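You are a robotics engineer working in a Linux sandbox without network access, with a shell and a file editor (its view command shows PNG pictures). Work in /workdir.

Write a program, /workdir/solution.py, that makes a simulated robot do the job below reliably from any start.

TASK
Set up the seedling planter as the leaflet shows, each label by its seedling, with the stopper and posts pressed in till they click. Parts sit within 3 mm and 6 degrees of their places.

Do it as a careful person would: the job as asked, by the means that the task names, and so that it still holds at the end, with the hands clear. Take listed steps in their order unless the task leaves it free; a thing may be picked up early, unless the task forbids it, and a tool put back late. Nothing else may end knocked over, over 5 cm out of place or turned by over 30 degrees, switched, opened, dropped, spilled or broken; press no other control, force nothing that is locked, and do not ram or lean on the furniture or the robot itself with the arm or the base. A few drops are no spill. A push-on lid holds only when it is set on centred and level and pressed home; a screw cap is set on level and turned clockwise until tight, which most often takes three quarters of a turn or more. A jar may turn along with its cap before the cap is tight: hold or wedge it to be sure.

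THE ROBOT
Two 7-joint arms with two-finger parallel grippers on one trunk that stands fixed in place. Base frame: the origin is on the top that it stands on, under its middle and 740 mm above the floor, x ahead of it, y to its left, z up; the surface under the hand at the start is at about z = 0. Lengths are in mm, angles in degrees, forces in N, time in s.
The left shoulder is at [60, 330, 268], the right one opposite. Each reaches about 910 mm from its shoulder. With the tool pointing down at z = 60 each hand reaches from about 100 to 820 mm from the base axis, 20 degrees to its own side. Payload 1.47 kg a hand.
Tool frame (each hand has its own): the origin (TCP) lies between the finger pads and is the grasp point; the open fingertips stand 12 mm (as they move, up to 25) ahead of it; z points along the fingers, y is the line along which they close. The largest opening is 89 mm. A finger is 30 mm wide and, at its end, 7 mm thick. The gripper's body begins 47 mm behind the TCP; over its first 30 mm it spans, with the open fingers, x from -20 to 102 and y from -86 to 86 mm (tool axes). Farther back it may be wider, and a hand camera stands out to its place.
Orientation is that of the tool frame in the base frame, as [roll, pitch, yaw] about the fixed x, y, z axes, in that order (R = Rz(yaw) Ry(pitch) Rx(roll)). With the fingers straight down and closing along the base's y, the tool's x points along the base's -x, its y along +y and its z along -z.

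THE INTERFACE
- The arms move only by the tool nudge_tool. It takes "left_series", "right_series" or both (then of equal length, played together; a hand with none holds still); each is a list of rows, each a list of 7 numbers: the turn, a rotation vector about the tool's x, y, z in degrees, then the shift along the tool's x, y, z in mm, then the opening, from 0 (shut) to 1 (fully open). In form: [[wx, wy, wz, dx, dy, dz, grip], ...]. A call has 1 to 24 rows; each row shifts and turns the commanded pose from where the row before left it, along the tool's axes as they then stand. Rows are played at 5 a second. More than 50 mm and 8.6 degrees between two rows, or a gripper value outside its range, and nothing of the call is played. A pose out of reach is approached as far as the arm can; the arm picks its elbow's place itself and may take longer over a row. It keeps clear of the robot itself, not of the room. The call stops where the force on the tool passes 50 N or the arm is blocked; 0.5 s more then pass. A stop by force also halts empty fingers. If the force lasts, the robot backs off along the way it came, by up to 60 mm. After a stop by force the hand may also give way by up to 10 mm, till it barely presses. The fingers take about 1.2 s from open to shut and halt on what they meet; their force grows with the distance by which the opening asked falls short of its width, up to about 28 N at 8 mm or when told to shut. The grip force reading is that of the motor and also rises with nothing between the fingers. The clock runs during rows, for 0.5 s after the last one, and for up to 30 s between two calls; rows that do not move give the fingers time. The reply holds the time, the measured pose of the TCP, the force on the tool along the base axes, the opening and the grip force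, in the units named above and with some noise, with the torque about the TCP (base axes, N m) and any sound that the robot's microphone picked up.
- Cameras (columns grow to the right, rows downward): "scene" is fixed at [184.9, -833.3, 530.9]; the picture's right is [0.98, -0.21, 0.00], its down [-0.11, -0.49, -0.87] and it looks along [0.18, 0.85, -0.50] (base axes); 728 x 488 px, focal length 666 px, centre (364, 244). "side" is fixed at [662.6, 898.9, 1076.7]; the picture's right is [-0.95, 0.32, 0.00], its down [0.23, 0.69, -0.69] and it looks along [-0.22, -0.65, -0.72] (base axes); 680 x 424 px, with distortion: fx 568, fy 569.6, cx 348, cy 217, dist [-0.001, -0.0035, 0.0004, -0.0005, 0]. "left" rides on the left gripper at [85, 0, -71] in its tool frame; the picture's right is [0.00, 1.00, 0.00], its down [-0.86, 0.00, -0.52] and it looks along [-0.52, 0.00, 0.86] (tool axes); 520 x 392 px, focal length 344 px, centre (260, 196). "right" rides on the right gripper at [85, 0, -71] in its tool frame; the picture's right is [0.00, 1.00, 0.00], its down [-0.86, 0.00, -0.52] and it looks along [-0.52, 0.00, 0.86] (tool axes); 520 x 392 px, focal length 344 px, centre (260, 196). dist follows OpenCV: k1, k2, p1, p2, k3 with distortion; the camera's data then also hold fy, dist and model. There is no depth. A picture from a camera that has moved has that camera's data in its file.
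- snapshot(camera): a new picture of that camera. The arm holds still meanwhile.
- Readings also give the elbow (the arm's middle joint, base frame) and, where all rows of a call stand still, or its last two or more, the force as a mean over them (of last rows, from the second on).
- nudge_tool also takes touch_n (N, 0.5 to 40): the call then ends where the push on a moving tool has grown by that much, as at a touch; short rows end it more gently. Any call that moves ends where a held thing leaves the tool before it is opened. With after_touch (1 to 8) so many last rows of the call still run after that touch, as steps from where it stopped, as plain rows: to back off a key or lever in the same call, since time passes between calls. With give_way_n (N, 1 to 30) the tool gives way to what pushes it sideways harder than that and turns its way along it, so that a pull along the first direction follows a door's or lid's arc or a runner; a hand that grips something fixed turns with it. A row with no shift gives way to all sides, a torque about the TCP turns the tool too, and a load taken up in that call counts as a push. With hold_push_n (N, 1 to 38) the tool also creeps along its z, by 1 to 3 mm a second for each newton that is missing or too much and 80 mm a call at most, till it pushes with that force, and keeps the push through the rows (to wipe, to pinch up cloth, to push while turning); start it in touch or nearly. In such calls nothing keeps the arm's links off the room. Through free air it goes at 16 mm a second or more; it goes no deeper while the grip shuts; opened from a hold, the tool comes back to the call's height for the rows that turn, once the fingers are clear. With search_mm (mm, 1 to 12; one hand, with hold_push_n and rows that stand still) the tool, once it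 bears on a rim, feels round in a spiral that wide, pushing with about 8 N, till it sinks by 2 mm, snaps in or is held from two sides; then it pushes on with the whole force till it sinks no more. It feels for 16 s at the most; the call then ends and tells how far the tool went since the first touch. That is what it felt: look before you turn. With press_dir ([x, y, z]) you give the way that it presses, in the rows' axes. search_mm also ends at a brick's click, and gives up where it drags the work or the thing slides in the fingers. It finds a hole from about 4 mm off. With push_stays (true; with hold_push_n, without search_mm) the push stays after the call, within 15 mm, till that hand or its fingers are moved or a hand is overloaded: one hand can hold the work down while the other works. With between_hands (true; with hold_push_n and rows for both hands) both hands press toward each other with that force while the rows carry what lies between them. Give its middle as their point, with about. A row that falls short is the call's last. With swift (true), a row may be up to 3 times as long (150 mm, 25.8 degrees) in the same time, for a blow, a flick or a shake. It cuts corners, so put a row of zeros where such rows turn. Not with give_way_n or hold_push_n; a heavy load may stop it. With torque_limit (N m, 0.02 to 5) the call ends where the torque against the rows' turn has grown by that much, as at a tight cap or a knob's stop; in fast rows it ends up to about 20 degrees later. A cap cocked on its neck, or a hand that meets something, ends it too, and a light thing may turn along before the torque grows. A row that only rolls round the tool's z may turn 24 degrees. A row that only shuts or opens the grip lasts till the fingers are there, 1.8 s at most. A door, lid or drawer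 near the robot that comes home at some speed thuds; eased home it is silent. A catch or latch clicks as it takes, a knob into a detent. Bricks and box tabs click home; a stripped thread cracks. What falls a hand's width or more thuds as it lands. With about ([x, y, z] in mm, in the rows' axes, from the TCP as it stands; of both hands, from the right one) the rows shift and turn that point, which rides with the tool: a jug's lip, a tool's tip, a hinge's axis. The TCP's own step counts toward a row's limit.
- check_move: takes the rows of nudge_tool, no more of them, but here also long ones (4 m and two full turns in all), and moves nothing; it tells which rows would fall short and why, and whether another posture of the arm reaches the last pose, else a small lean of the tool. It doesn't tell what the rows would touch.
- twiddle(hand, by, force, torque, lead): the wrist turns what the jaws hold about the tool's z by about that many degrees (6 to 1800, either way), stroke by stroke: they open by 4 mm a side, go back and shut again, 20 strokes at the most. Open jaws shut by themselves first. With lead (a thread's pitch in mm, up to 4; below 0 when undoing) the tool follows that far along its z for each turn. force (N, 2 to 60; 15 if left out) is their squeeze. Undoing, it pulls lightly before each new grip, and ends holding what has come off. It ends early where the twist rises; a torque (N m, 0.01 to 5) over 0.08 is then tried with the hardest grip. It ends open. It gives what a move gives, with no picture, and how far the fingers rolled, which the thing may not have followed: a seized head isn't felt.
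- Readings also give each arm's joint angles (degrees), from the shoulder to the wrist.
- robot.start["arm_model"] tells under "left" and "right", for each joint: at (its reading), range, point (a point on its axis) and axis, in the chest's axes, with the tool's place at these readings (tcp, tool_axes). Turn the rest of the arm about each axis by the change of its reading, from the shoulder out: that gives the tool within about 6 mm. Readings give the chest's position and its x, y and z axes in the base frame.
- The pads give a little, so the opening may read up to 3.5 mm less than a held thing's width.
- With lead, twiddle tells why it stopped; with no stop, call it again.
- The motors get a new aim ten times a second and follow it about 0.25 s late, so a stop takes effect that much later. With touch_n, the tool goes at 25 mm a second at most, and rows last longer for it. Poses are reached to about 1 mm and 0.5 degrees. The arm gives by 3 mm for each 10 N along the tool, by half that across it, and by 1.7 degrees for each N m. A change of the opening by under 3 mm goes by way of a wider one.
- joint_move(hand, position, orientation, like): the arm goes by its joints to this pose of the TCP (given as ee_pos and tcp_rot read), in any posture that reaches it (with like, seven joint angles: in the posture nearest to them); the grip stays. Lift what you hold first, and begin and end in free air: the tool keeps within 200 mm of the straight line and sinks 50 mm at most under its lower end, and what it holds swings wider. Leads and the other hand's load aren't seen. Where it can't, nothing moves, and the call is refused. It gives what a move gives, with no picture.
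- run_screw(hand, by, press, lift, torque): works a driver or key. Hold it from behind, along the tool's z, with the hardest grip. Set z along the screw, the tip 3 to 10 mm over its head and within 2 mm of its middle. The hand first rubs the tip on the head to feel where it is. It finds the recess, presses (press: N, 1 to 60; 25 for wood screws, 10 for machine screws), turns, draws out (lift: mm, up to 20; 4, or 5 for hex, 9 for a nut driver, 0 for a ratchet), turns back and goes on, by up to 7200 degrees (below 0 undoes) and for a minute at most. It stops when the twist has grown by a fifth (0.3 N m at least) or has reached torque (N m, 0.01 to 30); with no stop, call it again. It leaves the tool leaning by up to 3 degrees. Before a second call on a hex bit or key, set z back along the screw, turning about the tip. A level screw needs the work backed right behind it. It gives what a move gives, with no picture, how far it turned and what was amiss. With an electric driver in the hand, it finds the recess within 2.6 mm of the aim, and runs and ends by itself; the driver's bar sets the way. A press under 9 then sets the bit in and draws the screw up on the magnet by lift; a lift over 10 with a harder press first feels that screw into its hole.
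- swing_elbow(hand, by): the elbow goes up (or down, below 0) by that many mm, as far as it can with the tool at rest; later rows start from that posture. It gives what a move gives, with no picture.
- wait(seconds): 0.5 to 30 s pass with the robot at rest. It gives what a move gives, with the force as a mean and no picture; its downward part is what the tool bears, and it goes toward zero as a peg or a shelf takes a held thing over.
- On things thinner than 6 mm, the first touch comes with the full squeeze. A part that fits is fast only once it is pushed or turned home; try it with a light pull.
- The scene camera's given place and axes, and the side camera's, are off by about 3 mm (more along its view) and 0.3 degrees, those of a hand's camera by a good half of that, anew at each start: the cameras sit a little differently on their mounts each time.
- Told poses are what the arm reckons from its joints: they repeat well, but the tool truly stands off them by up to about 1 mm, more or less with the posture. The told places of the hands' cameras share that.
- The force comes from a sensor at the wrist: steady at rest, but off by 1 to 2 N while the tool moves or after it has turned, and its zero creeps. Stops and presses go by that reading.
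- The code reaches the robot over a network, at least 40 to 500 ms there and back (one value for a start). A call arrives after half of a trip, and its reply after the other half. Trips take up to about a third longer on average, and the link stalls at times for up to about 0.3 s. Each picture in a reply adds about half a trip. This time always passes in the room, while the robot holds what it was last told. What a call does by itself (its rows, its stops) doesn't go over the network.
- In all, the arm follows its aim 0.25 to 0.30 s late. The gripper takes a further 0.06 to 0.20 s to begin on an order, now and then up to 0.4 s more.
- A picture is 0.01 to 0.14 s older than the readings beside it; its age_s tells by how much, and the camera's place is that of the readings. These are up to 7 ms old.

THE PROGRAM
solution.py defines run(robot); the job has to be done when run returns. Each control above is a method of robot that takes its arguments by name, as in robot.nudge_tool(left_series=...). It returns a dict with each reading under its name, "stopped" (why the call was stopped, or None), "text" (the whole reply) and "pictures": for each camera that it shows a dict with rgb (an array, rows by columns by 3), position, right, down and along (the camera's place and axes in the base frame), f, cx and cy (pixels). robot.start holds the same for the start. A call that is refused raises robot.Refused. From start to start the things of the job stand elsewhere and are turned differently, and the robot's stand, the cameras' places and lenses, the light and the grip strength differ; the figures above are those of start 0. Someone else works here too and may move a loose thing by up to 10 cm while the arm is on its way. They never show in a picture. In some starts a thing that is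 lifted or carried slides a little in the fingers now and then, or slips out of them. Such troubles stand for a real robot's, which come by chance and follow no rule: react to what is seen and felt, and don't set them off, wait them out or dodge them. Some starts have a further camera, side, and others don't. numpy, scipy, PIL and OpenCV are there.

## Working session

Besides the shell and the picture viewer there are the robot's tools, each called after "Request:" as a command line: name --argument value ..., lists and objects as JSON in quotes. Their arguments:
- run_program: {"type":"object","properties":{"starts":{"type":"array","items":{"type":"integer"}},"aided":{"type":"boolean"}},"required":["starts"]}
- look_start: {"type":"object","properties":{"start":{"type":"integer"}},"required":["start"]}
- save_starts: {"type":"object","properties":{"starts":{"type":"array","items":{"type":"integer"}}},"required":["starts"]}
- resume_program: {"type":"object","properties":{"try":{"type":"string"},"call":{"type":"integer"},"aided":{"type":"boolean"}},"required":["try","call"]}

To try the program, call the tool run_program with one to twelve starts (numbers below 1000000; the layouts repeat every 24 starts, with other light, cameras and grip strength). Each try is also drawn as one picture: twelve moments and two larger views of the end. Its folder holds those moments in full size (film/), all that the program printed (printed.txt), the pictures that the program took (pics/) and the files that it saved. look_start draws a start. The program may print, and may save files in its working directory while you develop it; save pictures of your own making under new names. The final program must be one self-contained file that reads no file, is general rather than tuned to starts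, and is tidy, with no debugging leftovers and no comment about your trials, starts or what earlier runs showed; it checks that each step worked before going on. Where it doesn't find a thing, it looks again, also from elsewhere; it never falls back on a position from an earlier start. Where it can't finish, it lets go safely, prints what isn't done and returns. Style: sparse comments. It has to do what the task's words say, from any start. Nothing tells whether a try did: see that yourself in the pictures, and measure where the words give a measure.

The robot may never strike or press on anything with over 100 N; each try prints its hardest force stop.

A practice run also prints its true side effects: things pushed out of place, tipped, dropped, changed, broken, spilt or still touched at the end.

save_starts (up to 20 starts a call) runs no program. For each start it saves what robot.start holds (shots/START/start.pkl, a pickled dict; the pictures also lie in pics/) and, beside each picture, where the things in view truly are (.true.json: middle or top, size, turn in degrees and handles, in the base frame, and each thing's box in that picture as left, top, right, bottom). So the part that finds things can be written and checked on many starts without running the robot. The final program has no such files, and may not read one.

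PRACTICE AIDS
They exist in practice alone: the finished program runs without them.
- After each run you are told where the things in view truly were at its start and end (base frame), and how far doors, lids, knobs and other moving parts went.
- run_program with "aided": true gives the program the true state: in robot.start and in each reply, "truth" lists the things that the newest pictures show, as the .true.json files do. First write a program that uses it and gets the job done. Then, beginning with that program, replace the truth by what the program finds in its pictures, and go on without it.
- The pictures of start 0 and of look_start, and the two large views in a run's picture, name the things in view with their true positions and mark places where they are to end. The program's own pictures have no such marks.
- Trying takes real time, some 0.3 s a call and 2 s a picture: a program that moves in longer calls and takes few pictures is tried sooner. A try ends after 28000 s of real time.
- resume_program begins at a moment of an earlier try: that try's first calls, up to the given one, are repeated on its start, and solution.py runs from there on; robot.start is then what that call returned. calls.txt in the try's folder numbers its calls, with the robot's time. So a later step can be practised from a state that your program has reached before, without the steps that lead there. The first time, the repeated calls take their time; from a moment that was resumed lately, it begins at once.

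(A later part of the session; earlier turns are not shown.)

```bash
cd /workdir && wc -l src/*.py dev_*.py && cat src/00_geometry.py src/10_kinematics.py src/20_motion.py
```

```text
  171 src/00_geometry.py
  112 src/10_kinematics.py
  203 src/20_motion.py
  196 src/30_parts.py
  179 src/40_seeing.py
  137 src/50_finding.py
  121 src/55_fallen.py
  136 src/60_planning.py
  203 src/70_scene.py
  262 src/80_job.py
   40 dev_drop.py
   63 dev_log.py
   19 dev_truth.py
 1842 total
"""Sets up the seedling planter: deck, stopper, net cups, seedlings, labels, posts, light bar."""
import collections
import contextlib
import itertools
import re
import warnings

import cv2
import numpy as np
from scipy.ndimage import gaussian_filter
from scipy.optimize import least_squares
from scipy.spatial.transform import Rotation

UP = np.array([0.0, 0.0, 1.0])


class Trouble(Exception):
    """A step did not work."""


class NoWay(Trouble):
    """An arm cannot get to a pose."""


class Lost(Trouble):
    """A thing has to be looked for."""

    def __init__(self, thing, why="is not where it was"):
        super().__init__(f"the {thing.name} {why}")
        self.thing = thing


class Hopeless(Exception):
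    """The job cannot be finished."""


# ---------------------------------------------------------------- poses (4 x 4, mm and degrees)

def shift(x=0.0, y=0.0, z=0.0):
    pose = np.eye(4)
    pose[:3, 3] = x, y, z
    return pose


def turn(x=0.0, y=0.0, z=0.0):
    pose = np.eye(4)
    pose[:3, :3] = cv2.Rodrigues(np.radians([x, y, z]))[0]
    return pose


def nudged(changes):
    """Poses from rows of a shift and a rotation vector."""
    poses = np.zeros(changes.shape[:-1] + (4, 4)) + np.eye(4)
    poses[..., :3, 3] = changes[..., :3]
    poses[..., :3, :3] = Rotation.from_rotvec(changes[..., 3:], degrees=True).as_matrix()
    return poses


def upright(x, y, z, yaw=0.0):
    return shift(x, y, z) @ turn(z=yaw)


def pointing_down(point, yaw, pitch=0.0):
    return shift(*point) @ turn(z=yaw) @ np.diag([1.0, -1, -1, 1]) @ turn(y=pitch)


def inverse(pose):
    return np.linalg.inv(pose)


def apply(pose, points):
    return np.asarray(points, float) @ pose[:3, :3].T + pose[:3, 3]


def place_of(pose):
    return pose[:3, 3].copy()


def yaw_of(pose):
    return np.degrees(np.arctan2(pose[1, 0], pose[0, 0]))


def tilt_of(pose):
    return np.degrees(np.arccos(np.clip(pose[2, 2], -1, 1)))


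def turn_of(pose):
    return Rotation.from_matrix(pose[..., :3, :3]).as_rotvec(degrees=True)


def wrap(angle):
    return (angle + 180) % 360 - 180


def length(vector):
    return np.linalg.norm(vector, axis=-1)


def unit(vector):
    return vector / (length(vector)[..., None] + 1e-9)


def grid(*axes):
    return np.array(list(itertools.product(*axes)), float)


def plane(xs, ys, z):
    return np.stack(np.meshgrid(xs, ys, float(z)), -1)[:, :, 0]


class Solid:
    """A box whose edges along z are rounded; fully rounded, it is a cylinder."""

    def __init__(self, low, high, rounding=0.0, pose=np.eye(4)):
        self.low, self.high = np.array(low, float), np.array(high, float)
        self.rounding, self.pose = rounding, pose

    def at(self, pose):
        return Solid(self.low, self.high, self.rounding, pose @ self.pose)

    def distance(self, points):
        local = (points - self.pose[:3, 3]) @ self.pose[:3, :3]
        out = abs(local - (self.low + self.high) / 2) - (self.high - self.low) / 2
        x, y, z = out[..., 0] + self.rounding, out[..., 1] + self.rounding, out[..., 2]
        flat = np.hypot(np.maximum(x, 0), np.maximum(y, 0)) + np.minimum(np.maximum(x, y), 0) - self.rounding
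        return np.hypot(np.maximum(flat, 0), np.maximum(z, 0)) + np.minimum(np.maximum(flat, z), 0)

    def hides(self, points, eye, margin=0.0):
        return self.met_at(points, eye, margin) < 0.999

    def met_at(self, points, eye, margin=0.0):
        """Where the rays from eye through the points meet it, as multiples of the way to the points."""
        half = (self.high - self.low) / 2 + margin
        start = (eye - self.pose[:3, 3]) @ self.pose[:3, :3] - (self.low + self.high) / 2
        way = (points - eye) @ self.pose[:3, :3] + 1e-9
        enter, leave = (-start / way - half / abs(way)).max(-1), (-start / way + half / abs(way)).min(-1)
        if self.rounding:
            speed = length(way[..., :2]) ** 2
            middle = -way[..., :2] @ start[:2] / speed
            span = np.sqrt(np.maximum(middle ** 2 - (start[:2] @ start[:2] - half[0] ** 2) / speed, 0))
            enter, leave = np.maximum(enter, middle - span), np.minimum(leave, middle + span)
        return np.where(np.maximum(enter, 0) < leave, enter, np.inf)

    def corners(self):
        r = self.rounding
        inner = grid(*zip(self.low + [r, r, 0], self.high - [r, r, 0]))
        angles = np.radians(np.arange(0, 360, 15 if r else 360))
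        rim = r * np.c_[np.cos(angles), np.sin(angles), 0 * angles]
        return apply(self.pose, np.unique((inner[:, None] + rim).reshape(-1, 3), axis=0))

    def points(self, spacing):
        axes = [np.linspace(a, b, int(np.ceil((b - a) / spacing)) + 1) for a, b in zip(self.low, self.high)]
        inner = apply(self.pose, grid(*axes))
        axis = apply(self.pose, grid(*[[c] for c in (self.low + self.high)[:2] / 2], axes[2]))
        return np.vstack([inner[self.distance(inner) < 0.1], axis, self.corners()[::3 if self.rounding else 1]])


def cylinder(radius, low, high, x=0.0, y=0.0):
    return Solid([x - radius, y - radius, low], [x + radius, y + radius, high], radius)


def block(half_x, half_y, low, high, x=0.0, y=0.0):
    return Solid([x - half_x, y - half_y, low], [x + half_x, y + half_y, high])


def clearance(centres, radii, solids, limit=80.0):
    """The least gap between sets of balls (..., n, 3) and the solids."""
    gap = np.full(centres.shape[:-2], limit)
    for solid in solids:
        gap = np.minimum(gap, (solid.distance(centres) - radii).min(-1))
    return gap
# ---------------------------------------------------------------- the robot's shape

FULL_GAP = 88.7
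CAMERA_MOUNT = shift(85, 0, -70.6) @ turn(z=90) @ turn(x=-31.14)
STAND = [cylinder(45, 0, 95), Solid([-75, -28, 85], [58, 28, 130]), cylinder(18, 0, 1000).at(shift(z=100) @ turn(y=-14))]


def fingertip(gap):
    """How far the fingertips stand ahead of the TCP: the fingers swing on links."""
    return np.sqrt(55 ** 2 - (gap / 2 - 8.9) ** 2) - 30


def finger_solids(gap):
    tip, half = fingertip(gap), gap / 2
    one = [Solid([-15, half, tip - 40], [15, half + 7, tip]),
           Solid([-16.5, half, tip - 42], [16.5, half + 12.5, tip - 9]),
           Solid([-16.5, half, tip - 75], [16.5, half + 19, tip - 38])]
    return one + [solid.at(turn(z=180)) for solid in one]


def hand_balls(gap):
    """Balls (x, y, z, radius) in the tool frame that outline the hand and its camera."""
    tip, half = fingertip(gap), gap / 2
    across = (-15, -7.5, 0, 7.5, 15)
    finger = np.vstack([grid(across, (half, half + 7), [tip], [0]),
                        grid((-16, 0, 16), [half + 12.5], (tip - 10, tip - 25), [0]),
                        grid((-16, 16), [half], (tip - 12, tip - 25, tip - 38), [0]),
                        grid((-8, 8), [half + 10], [tip - 46], [9]),
                        grid((-6, 6), [half + 23], [tip - 59], [8]),
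                        grid((-6, 6), [43 + 0.385 * gap], [-42 - 0.1 * gap - 0.0019 * gap ** 2], [9])])
    body = np.vstack([grid((-18, 0, 18), (-39, -20, 0, 20, 39), [-61], [14]),
                      grid([0], (-20, 20), (-90, -125), [39]),
                      grid([-44], (-8, 8), (-93, -108), [17]),
                      [[0, 0, -165, 48], [93, 0, -83, 21], [65, 0, -102, 10], [48, 0, -112, 10]]])
    return np.vstack([finger, finger * [1, -1, 1, 1], body])


class Arm:
    """Kinematics of one arm; all methods work on many postures at once."""

    def __init__(self, model, chest):
        self.rest = np.array(model["at"])
        self.low, self.high = np.array(model["range"]).T
        self.points = apply(chest, model["point"])
        axes = np.array(model["axis"]) @ chest[:3, :3].T
        self.axes = axes / length(axes)[:, None]
        self.cross = np.array([np.cross(np.eye(3), axis) for axis in self.axes])
        tool = shift(*model["tcp"])
        tool[:3, :3] = Rotation.from_matrix(np.array(model["tool_axes"]).T).as_matrix()
        self.tool = chest @ tool
        self.shoulder = self.points[0]
        x, y, z = self.shoulder
        self.column = [cylinder(66, 0, 12, x, y), cylinder(50, 0, z, x, y), block(25, 25, 0, 50, x - 75, y)]
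        upper, elbow, wrist, flange = self.points[[2, 3, 4, 6]]
        knee = wrist + self.axes[4] * ((elbow - wrist) @ self.axes[4])
        heel = flange - 97 * self.tool[:3, 2]
        hub = self.shoulder + 70 * self.axes[1] * np.sign(np.cross(UP, wrist - self.shoulder) @ self.axes[1])
        links = [(1, self.shoulder, 85), (1, hub, 70), (2, (self.shoulder + upper) / 2, 65), (2, upper, 60), (3, elbow, 80)]
        links += [(3, knee + (wrist - knee) * s, 55) for s in (0.2, 0.4, 0.6, 0.8)]
        links += [(4, wrist, 68), (5, heel, 50), (5, (heel + flange) / 2, 45)]
        self.ball_link, self.ball_centre, self.ball_radius = (np.array(column) for column in zip(*links))

    def links(self, joints):
        angle = np.radians(np.asarray(joints) - self.rest)[..., None, None]
        spin = np.eye(3) + np.sin(angle) * self.cross + (1 - np.cos(angle)) * (self.cross @ self.cross)
        moves = np.zeros(spin.shape[:-2] + (4, 4))
        moves[..., :3, :3] = spin
        moves[..., :3, 3] = self.points - (spin @ self.points[..., None])[..., 0]
        moves[..., 3, 3] = 1
        for i in range(1, 7):
            moves[..., i, :, :] = moves[..., i - 1, :, :] @ moves[..., i, :, :]
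        return moves

    def pose(self, joints):
        return self.links(joints)[..., 6, :, :] @ self.tool

    def balls(self, joints):
        moves = self.links(joints)[..., self.ball_link, :, :]
        return (moves[..., :3, :3] @ self.ball_centre[..., None])[..., 0] + moves[..., :3, 3]

    def reach(self, poses, joints, free=np.ones(7), rounds=25):
        """Walks from the given postures to the poses; returns the postures and which arrived."""
        joints = np.array(joints, float)
        for _ in range(rounds):
            moves = self.links(joints)
            now = moves[:, 6] @ self.tool
            twist = np.radians(turn_of(poses[:, :3, :3] @ now[:, :3, :3].transpose(0, 2, 1)))
            error = np.c_[(poses[:, :3, 3] - now[:, :3, 3]) / 300, twist]
            if length(error).max() < 1e-3:
                break
            axes = (moves[..., :3, :3] @ self.axes[..., None])[..., 0]
            points = (moves[..., :3, :3] @ self.points[..., None])[..., 0] + moves[..., :3, 3]
            slope = np.concatenate([np.cross(axes, now[:, None, :3, 3] - points) / 300, axes], -1) * free[:, None]
            normal = slope.transpose(0, 2, 1) @ slope + 1e-3 * np.eye(6)
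            step = np.degrees(slope @ np.linalg.solve(normal, error[..., None]))[..., 0]
            joints += step / np.maximum(1, abs(step).max(1, keepdims=True) / 20)
        return joints, length(error) < 3e-3

    def slack(self, joints):
        return np.minimum(joints - self.low, self.high - joints).min(-1)

    def postures(self, poses, swivels):
        """Elbow-up postures with the third joint at the given angles."""
        offset = poses[:, :2, 3] - 150 * poses[:, :2, 2] - self.shoulder[:2]
        bearing = np.degrees(np.arctan2(offset[:, 1], offset[:, 0]))
        yaw = np.degrees(np.arctan2(poses[:, 0, 1], -poses[:, 1, 1]))
        sense = np.sign(self.axes[0, 2])
        seeds = np.tile([0.0, -10, 0, 110, 0, 70, 0], (len(poses), 1))
        seeds[:, 0], seeds[:, 2], seeds[:, 6] = sense * bearing - swivels, swivels, sense * wrap(bearing - yaw)
        joints, arrived = self.reach(poses, seeds, np.array([1.0, 1, 0, 1, 1, 1, 1]))
        joints[:, [0, 4, 6]] = wrap(joints[:, [0, 4, 6]])
        return joints, arrived & (self.slack(joints) > 4)
# ---------------------------------------------------------------- moving

class Body:
    """The robot's calls, with the latest readings and a count of the clicks heard."""

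    def __init__(self, robot):
        self.robot, self.reading, self.clicks = robot, robot.start, 0
        self.hands = right, left = Hand(self, "right", -1), Hand(self, "left", 1)
        left.other, right.other = right, left

    def call(self, control, **arguments):
        self.reading = getattr(self.robot, control)(**arguments)
        self.clicks += bool(re.search(r"heard:.*(snap|click)", self.reading["text"]))
        for hand in self.hands:
            lag = inverse(hand.aim) @ hand.pose
            if length(place_of(lag)) > 1.3 or length(turn_of(lag)) > 0.6:
                hand.aim = hand.pose
        for hand in self.hands:
            if hand.held and hand.opening < hand.width - min(5, hand.width / 2):
                raise Lost(hand.let_go(), "slipped out")
        return self.reading["stopped"]


class Hand:
    """One arm with its gripper and camera; aim and gap are what it was last told."""

    def __init__(self, body, name, side):
        self.body, self.name, self.side = body, name, side
        self.arm = Arm(body.reading["arm_model"][name], shift(*body.reading["chest position"]))
        self.camera = Camera()
        self.aim, self.gap, self.other = self.pose, self.opening, None
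        self.held, self.hold, self.width = None, None, 0.0
        self.parking = pointing_down([70, 720 * side, 440], 88 * side)
        self.parked = self.arm.postures(self.parking[None], np.zeros(1))[0][0]
        self.refused, self.way_back = [], []

    def read(self, name):
        return np.array(self.body.reading[f"{self.name}_{name}"])

    @property
    def pose(self):
        pose = shift(*self.read("ee_pos") - self.camera.table * UP)
        pose[:3, :3] = Rotation.from_euler("xyz", self.read("tcp_rot"), degrees=True).as_matrix()
        return pose

    @property
    def joints(self):
        return self.read("joint angles")

    @property
    def opening(self):
        return float(self.read("opening").clip(0, FULL_GAP))

    def look(self):
        self.body.call("wait", seconds=0.5)
        picture = self.body.robot.snapshot(camera=self.name)["pictures"][self.name]
        return View(picture, self.pose, self.camera, self.opening)

    def play(self, steps, **options):
        """Plays steps (turn and shift in the tool's axes); returns why they stopped, if they did."""
        grip = float(np.clip(self.gap / FULL_GAP, 0, 1))
        for first in range(0, len(steps), 24):
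            rows = [[*map(float, step), grip] for step in steps[first:first + 24]]
            for row in rows:
                self.aim = self.aim @ shift(*row[3:6]) @ turn(*row[:3])
            try:
                stopped = self.body.call("nudge_tool", **{self.name + "_series": rows}, **options)
            except self.body.robot.Refused as refusal:
                stopped = str(refusal)
            if stopped:
                self.aim = self.pose
                return stopped
        return None

    def glide(self, target, stride=30.0, **options):
        spin, way = turn_of(inverse(self.aim) @ target), place_of(target) - place_of(self.aim)
        count = int(max(1, np.ceil(length(way) / stride), np.ceil(length(spin) / 6)))
        return self.play([[*(spin / count), *(way / count @ (self.aim @ turn(*(spin * i / count)))[:3, :3])]
                          for i in range(count)], **options)

    def move(self, target, stride=30.0, **options):
        stopped = self.glide(target, stride, **options)
        if stopped:
            raise Trouble(f"the {self.name} hand was stopped: {stopped}")

    def settle(self, target, way=-UP):
        """Creeps up to a pose along a way, working off the arm's dead band; returns the aim that gives the pose."""
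        aim = target
        for left in (8, 6, 4, 2, 0):
            self.move(shift(*-left * way) @ aim, 12)
            self.body.call("wait", seconds=0.5)
            off, twist = place_of(target) - place_of(self.pose), turn_of(inverse(self.pose) @ target)
            off -= way * (off @ way)
            if length(off) < 0.3 and length(twist) < 0.35:
                break
            aim = shift(*0.8 * off) @ aim @ turn(*0.5 * twist)
        return aim

    def set_gap(self, gap):
        self.gap = gap
        self.play([[0] * 6])

    def grasp(self, thing, width):
        self.set_gap(0)
        if abs(self.opening - width) > min(3.5, width / 2):
            self.set_gap(max(self.opening, width) + 12)
            raise Lost(thing, "is not between the fingers")
        thing.rest_on(self)
        self.held, self.hold, self.width = thing, thing.local, width

    def let_go(self, host=None):
        thing, self.held, self.aim = self.held, None, self.pose
        if thing.host is self:
            thing.rest_on(host)
        self.set_gap(self.opening + 11)
        return thing

    def press(self, force, **manner):
        self.play([[0] * 6] * 6, hold_push_n=force, press_dir=(-self.aim[2, :3]).tolist(), **manner or {"give_way_n": 3})
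        self.aim = self.pose

    def outline(self, joints, gap=None):
        """Centres and radii of the balls of the arm, the hand and, unless a gap is given, its load."""
        tool = hand_balls(self.opening if gap is None else gap)
        if gap is None and self.held:
            tool = np.vstack([tool, np.pad(apply(self.held.local, self.held.kind.points), ((0, 0), (0, 1)))])
        poses = self.arm.pose(joints)
        centres = tool[:, :3] @ np.swapaxes(poses[..., :3, :3], -1, -2) + poses[..., None, :3, 3]
        return np.concatenate([self.arm.balls(joints), centres], -2), np.r_[self.arm.ball_radius, tool[:, 3]]

    def self_clearance(self, centres, radii, other_outline):
        """The gap to the stand, the arm's own foot and upper arm, and the other arm; links keep further apart."""
        tool = len(self.arm.ball_radius)
        gap = np.minimum(clearance(centres, radii, STAND + self.other.arm.column),
                         clearance(centres[..., tool:, :], radii[tool:], self.arm.column))
        own = length(centres[..., tool:, None, :] - centres[..., None, :4, :]) - radii[tool:, None] - radii[:4]
        theirs, their_radii = other_outline
        apart = length(centres[..., None, :] - theirs) - 1.35 * (radii[:, None] + their_radii)
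        apart += 30 * (radii[:, None] + their_radii < 20)
        return np.minimum(gap, np.minimum(own.min((-1, -2)) + 15, apart.min((-1, -2))))

    def room(self, joints, solids):
        """For each posture, the gap to the solids or to the robot itself."""
        centres, radii = self.outline(joints)
        return np.minimum(clearance(centres[..., 3:, :], radii[3:], solids),
                          self.self_clearance(centres, radii, self.other.outline(self.other.joints)) + 10)

    def posture_for(self, pose, solids):
        swivels = np.array([0.0, -30, 30, -60, 60])
        joints, reached = self.arm.postures(np.array([pose] * len(swivels)), swivels)
        good = np.flatnonzero(reached & (self.room(joints, solids) > 15))
        return joints[good[0]] if len(good) else None

    def raised(self, joints, height):
        pose = self.arm.pose(joints)
        if pose[2, 3] > height - 15:
            return []
        pose[2, 3] = height
        lifted, reached = self.arm.reach(pose[None], joints[None])
        return [lifted[0]] if reached[0] and self.arm.slack(lifted[0]) > 1 else []

    def routes(self, goal, solids):
        """Ways through joint space to the goal that keep clear of everything, the lowest first."""
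        start = self.joints
        least = self.room(np.array([start, goal]), solids).min()
        wanted = min(25.0, least - 0.2 * abs(least) - 1)
        middle = (start + goal) / 2
        middle[:6] = middle[0] + middle[2], -12, 0, 100, 0, 90
        for detour, height in itertools.product(([], [middle], self.way_back), (0, 170, 220, 280, 350, 420, 490)):
            stops = [start, *self.raised(start, height), *detour, *self.raised(goal, height), goal]
            legs = [(a, b, abs(b - a)) for a, b in zip(stops, stops[1:])]
            if all(self.room(np.linspace(a, b, int(span.max() / 3) + 2), solids).min() >= wanted for a, b, span in legs):
                yield [stop for a, b, span in legs for stop in np.linspace(a, b, int(span[:6].max() / 65) + 2)[1:]]

    def swing(self, pose, joints):
        with warnings.catch_warnings(record=True):
            angles = Rotation.from_matrix(pose[:3, :3]).as_euler("xyz", degrees=True)
        stopped = self.body.call("joint_move", hand=self.name, position=(place_of(pose) + self.camera.table * UP).tolist(),
                                 orientation=angles.tolist(), like=joints.tolist())
        self.aim = self.pose
        if stopped:
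            raise Trouble(f"the {self.name} arm was stopped on its way: {stopped}")

    def travel(self, pose, solids, joints=None):
        """Goes through free air to a pose."""
        joints = self.posture_for(pose, solids) if joints is None else joints
        if joints is None:
            raise NoWay(f"the {self.name} hand has no room at {place_of(pose).round()}")
        for skipped in (0, 4, 9):
            route = next(itertools.islice(self.routes(joints, solids), skipped, None), None)
            if route is None:
                break
            self.way_back = [*route[::-1], self.joints]
            with contextlib.suppress(self.body.robot.Refused):
                for stop in route[:-1]:
                    self.swing(self.arm.pose(stop), stop)
                return self.swing(pose, joints)
        self.refused.append(joints)
        raise NoWay(f"the {self.name} arm finds no way to {place_of(pose).round()}")

    def park(self, solids):
        if abs(self.joints - self.parked).max() > 15:
            self.travel(self.parking, solids, self.parked)
```

```bash
cd /workdir && cat src/80_job.py
```

```text
# ---------------------------------------------------------------- the job

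CLICKING, WIDE = (STOPPER, POST), (DECK, BAR)


def pecks(kind, lap):
    """Sideways offsets, in the seat's axes, at which to try a wide part; wider with each lap."""
    radius = 1.1 * (1 + (lap - 1) % 3)
    around = [(-1.4 * radius, 0), (1.4 * radius, 0), (0, -radius), (0, radius)]
    return [(0, 0), *(around if lap and kind in WIDE else ())]


class Job:
    def __init__(self, robot):
        self.body = Body(robot)
        self.hands = self.body.hands
        self.scene = Scene(self.hands)
        self.done = set()

    def left_to_do(self):
        return [part for part in self.scene.parts if part not in self.done or part.host is not part.base]

    def work(self):
        scene = self.scene
        for hand in self.hands:
            hand.glide(shift(z=max(380 - hand.aim[2, 3], 0)) @ hand.aim, 45)
        self.withdraw()
        scene.survey()
        for _ in range(2 * len(scene.parts)):
            if not self.left_to_do():
                scene.review(scene.others(), scene.look_over(apply(scene.parts[0].pose, TROUGH.points), 450))
            if not self.left_to_do():
                return
            part = self.left_to_do()[0]
            self.install(part)
            self.done.add(part)
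            print(f"The {part.name} is in place.")

    def install(self, thing):
        clicks, laps, lost = self.body.clicks, itertools.count(), []
        for _ in range(14):
            try:
                for hand in self.hands:
                    self.rise(hand)
                while lost:
                    self.scene.seek(lost[-1])
                    lost.pop()
                if thing.host is thing.base and (thing.kind not in CLICKING or self.body.clicks > clicks):
                    return
                if thing.host not in self.hands:
                    self.fetch(thing)
                self.put(thing, next(laps))
            except Trouble as trouble:
                print(f"Setting the {thing.name}: {trouble}.")
                if isinstance(trouble, Lost) and trouble.thing not in lost:
                    lost.append(trouble.thing)
        raise Hopeless(f"the {thing.name} could not be set")

    def rise(self, hand):
        """Lifts a hand straight up till it is free to travel."""
        for _ in range(8):
            if clearance(*hand.outline(hand.joints), self.scene.obstacles()) > 12:
                break
            hand.glide(shift(z=30) @ hand.aim, 8)

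    def fetch(self, thing):
        scene = self.scene
        take, leave = plan_carry(self.hands, thing.kind, thing.pose, thing.goal, scene.solids(thing))
        if not take:
            raise Hopeless(f"no hand has room to take the {thing.name}")
        if leave and thing.kind in WIDE:
            self.measure_trough(leave.hand, thing.base)
        self.take(thing, take)
        if not leave or (leave.hand is not take.hand and not self.hand_over(thing, leave.grip)):
            raise Lost(self.set_aside(take.hand), "was laid down for a better grip")

    def measure_trough(self, hand, trough):
        """Looks at the trough from its sides, as a wide part hides it from above."""
        self.scene.measure(trough, self.scene.look_at(hand, apply(trough.pose, grid(ENDS, (-50, 0, 50), [76])), 380, 0, 2))

    def take(self, thing, stance):
        hand, scene, width = stance.hand, self.scene, stance.grip.width
        grip, way = inverse(thing.pose) @ stance.tool, unit(place_of(stance.lift))
        by_the_edges = thing.kind is LABEL and width > 10
        hand.set_gap(width + 2 * np.clip(stance.room / 2 + 2, 3, 5 if by_the_edges else 9))
        scene.go(hand, stance.lift @ stance.tool, stance.joints)
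        for height in (35, 0):
            before = thing.pose
            scene.measure(thing, [scene.look(hand)])
            if thing.kind.round:
                thing.pose = thing.pose @ turn(z=yaw_of(inverse(thing.pose) @ before))
            tool = thing.pose @ grip
            if length(place_of(tool - stance.tool)) > 4 + stance.room / 2:
                raise Trouble("it has shifted")
            if height:
                hand.move(shift(*(height + 30) * way) @ tool, 20)
                hand.move(shift(*height * way) @ tool, 5, touch_n=5)
        near = shift(*18 * way)
        aim = inverse(near) @ hand.settle(near @ tool, -way) if stance.room < 4 or thing.kind is BAR else tool
        hand.move(near @ aim, 5, touch_n=5)
        hand.glide(shift(*-3 * by_the_edges * way) @ aim, 2 if by_the_edges else 4, touch_n=3)
        if place_of(hand.pose - tool) @ way > 4:
            raise Lost(thing, "is out of the fingers' reach")
        thing.taken_from = thing.pose
        thing.pose = shift(*tool[:3, 1] * (place_of(hand.pose - tool) @ tool[:3, 1])) @ thing.pose
        hand.grasp(thing, width)
        hand.move(shift(*20 * way) @ hand.aim, 4)
        hand.move(stance.lift @ tool, 15)

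    def hand_over(self, thing, grip):
        """Passes a part that lay the wrong way up to the other hand, which takes it by its top; returns whether it did."""
        giver, taker, scene = thing.host, thing.host.other, self.scene
        scene.look(giver)
        taker.set_gap(grip.width + 16)
        for _ in range(4):
            with contextlib.suppress(NoWay):
                giving, giver_joints, tool, taker_joints = plan_meeting(giver, thing, [grip], scene.obstacles())
                scene.go(giver, giving, giver_joints)
                taker.travel(thing.pose @ tool @ shift(z=-STAND_OFF), scene.obstacles(), taker_joints)
                break
        else:
            return False
        fingers = [finger.at(giver.pose) for finger in finger_solids(giver.opening)]
        try:
            for distance, spread in ((40, 2), (0, 1)):
                if distance:
                    scene.look(giver)
                fit = fit_edges(thing.kind, thing.pose, [taker.look()], [spread] * 3 + [spread / 2] * 3, fingers)
                if fit.share > 0.4:
                    thing.pose = fit.pose
                taker.move(thing.pose @ tool @ shift(z=-distance), 5, touch_n=5)
            taker.grasp(thing, grip.width)
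            giver.let_go()
        except Trouble:
            if thing.host not in self.hands:
                raise
        finally:
            taker.glide(taker.aim @ shift(z=-STAND_OFF - thing.kind.height / 2 - 20), 10)
        thing.host.other.park(scene.obstacles())
        return thing.host is taker

    def put(self, thing, lap):
        hand, scene, kind = thing.host, self.scene, thing.kind
        if lap and kind in WIDE:
            self.measure_trough(hand, thing.base)
        stance = stance_at(hand, kind, thing.goal, Grip(inverse(thing.local), hand.width, 0), scene.solids())
        if not stance or lap % 4 == 3:
            raise Lost(self.set_aside(hand), "was laid down for a better grip")
        spin = turn(z=15 * round(yaw_of(inverse(thing.goal) @ stance.tool @ thing.local) / 15))
        scene.go(hand, stance.lift @ stance.tool, stance.joints)
        scene.measure(thing.base, [scene.look(hand)])
        change = thing.goal @ spin @ inverse(thing.local) - stance.tool
        if length(apply(change, [(0, 0, 0), (0, 0, -80)])).max() > max(stance.room, 12):
            raise Trouble("it or its place has shifted")
        clicks = self.body.clicks
        if not any(self.lower(hand, thing.goal @ spin, offset) for offset in pecks(kind, lap)):
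            hand.move(shift(z=40) @ hand.aim, 10)
            raise Trouble("it does not go in")
        for force in (10, 16) if kind in CLICKING else ():
            if self.body.clicks == clicks:
                hand.press(force)
        hand.let_go()
        hand.move(stance.lift @ hand.aim, 12)
        if kind in CLICKING and self.body.clicks == clicks:
            self.press_home(hand, thing)
        self.check(hand, thing)
        if kind is POST and thing.fallen and self.body.clicks == clicks:
            thing.host, thing.local = None, thing.goal @ shift(z=kind.height) @ turn(x=180)
            raise Trouble("it does not click this way up")

    def lower(self, hand, goal, offset):
        """Lowers the held part into its seat; returns whether it is in, or caught in it, and lifts it off if not."""
        thing, kind, clicks = hand.held, hand.held.kind, self.body.clicks
        tool, entry = shift(*goal[:3, :2] @ offset) @ goal @ inverse(thing.local), shift(z=kind.depth + 3)
        if hand.aim[2, 3] > (entry @ tool)[2, 3] + 20:
            hand.move(shift(z=20) @ entry @ tool, 15)
        hand.glide(shift(z=-6) @ inverse(entry) @ hand.settle(entry @ tool), 2.5, touch_n=4)
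        if self.body.clicks > clicks or (kind not in CLICKING and -3.5 < hand.pose[2, 3] - tool[2, 3] < 2):
            return True
        self.scene.look(hand)
        if self.ease_in(hand, goal):
            return True
        lifted = shift(z=(entry @ goal)[2, 3] + 10 - thing.pose[2, 3]) @ hand.aim
        if hand.glide(lifted, 2, touch_n=5 if kind in WIDE else 2):
            return True
        self.scene.look(hand)
        return False

    def ease_in(self, hand, goal):
        """Feels for the hole with a part that has stopped short of its seat; returns whether it is in."""
        thing, kind = hand.held, hand.held.kind
        deep_enough = max(5, kind.depth / 4, thing.pose[2, 3] - goal[2, 3] - 0.45 * kind.depth)
        for manner in ({"force": 3, "search_mm": 4}, {"force": 7}, None):
            *aside, high = place_of(thing.pose - goal)
            if length(aside) > 6 or not -3.5 < high < (5 if kind in WIDE else kind.depth + 6):
                return False
            if high < 3 or kind in WIDE or not manner:
                return high < deep_enough
            hand.press(**manner)
            hand.glide(shift(z=goal[2, 3] - thing.pose[2, 3] - 3) @ hand.aim, 2.5, touch_n=3)

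    def press_home(self, hand, thing):
        """Presses on top of a part with the shut fingertips."""
        above = hand.aim
        top = pointing_down(apply(thing.goal, UP * thing.kind.height), yaw_of(above)) @ shift(z=-fingertip(0))
        hand.set_gap(0)
        hand.move(shift(z=10) @ top, 10)
        hand.glide(shift(z=-6) @ top, 2, touch_n=4)
        if abs(hand.pose[2, 3] - top[2, 3] - 1) < 5:
            hand.press(30)
        hand.move(above, 10)

    def check(self, hand, thing):
        """Looks whether a part that was let go sits in its seat."""
        scene, views = self.scene, [self.scene.look(hand)]
        thing.pose = thing.goal
        with contextlib.suppress(Lost):
            scene.measure(thing.base, [] if thing.kind in WIDE else views)
        fit = fit_edges(thing.kind, thing.goal, views, (0.8, 0.8, 3, 1.5, 1.5, 1), scene.solids(thing), thing.goal)
        thing.pose = fit.pose
        if fit.share < 0.45 or not thing.is_seated():
            raise Lost(thing, "does not look seated")
        thing.host, thing.local = thing.base, thing.seat

    def set_aside(self, hand):
        """Lays what a hand holds on a clear part of the table, and returns it."""
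        thing, scene = hand.held, self.scene
        kind, grip = thing.kind, Grip(inverse(thing.local), hand.width, 0)
        solids = scene.solids() + STAND + hand.arm.column + [solid.at(scene.parts[0].base.pose) for solid in TROUGH.body]
        spots = [upright(x, y, 0, yaw) for x, y, yaw in grid(range(200, 561, 40), range(-480, 481, 40), range(0, 360, 45))]
        for drop, attitude in itertools.product((1, 8, 20), [*(turn(x=tilt) for tilt in kind.rests), thing.taken_from]):
            poses = shift(z=drop) @ spots @ kind.resting(attitude)
            room = clearance(np.array([apply(pose, kind.points) for pose in poses]), 0, solids)
            for i in np.argsort(length(poses[:, :2, 3] - [380, 200 * hand.side]) / 10 - room)[:24:3]:
                stance = room[i] > 5 and stance_at(hand, kind, poses[i], grip, scene.solids())
                if stance:
                    scene.go(hand, stance.lift @ stance.tool, stance.joints)
                    hand.glide(shift(z=-drop - 3) @ stance.tool, 4, touch_n=3)
                    hand.let_go()
                    hand.move(stance.lift @ hand.aim, 8)
                    return thing
        raise Trouble(f"there is no room to put the {thing.name} down")

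    def withdraw(self):
        for hand in sorted(self.hands, key=lambda hand: -hand.side * hand.pose[1, 3]):
            with contextlib.suppress(Trouble):
                self.rise(hand)
                if hand.held:
                    self.set_aside(hand)
            with contextlib.suppress(Trouble):
                hand.park(self.scene.obstacles())


def run(robot):
    job = Job(robot)
    try:
        job.work()
    except (Hopeless, Trouble) as trouble:
        print(f"Stopping: {trouble}.")
    job.withdraw()
    missing = ", ".join(part.name for part in job.left_to_do())
    print(f"Not done: {missing}." if missing else "The planter is set up.")
```

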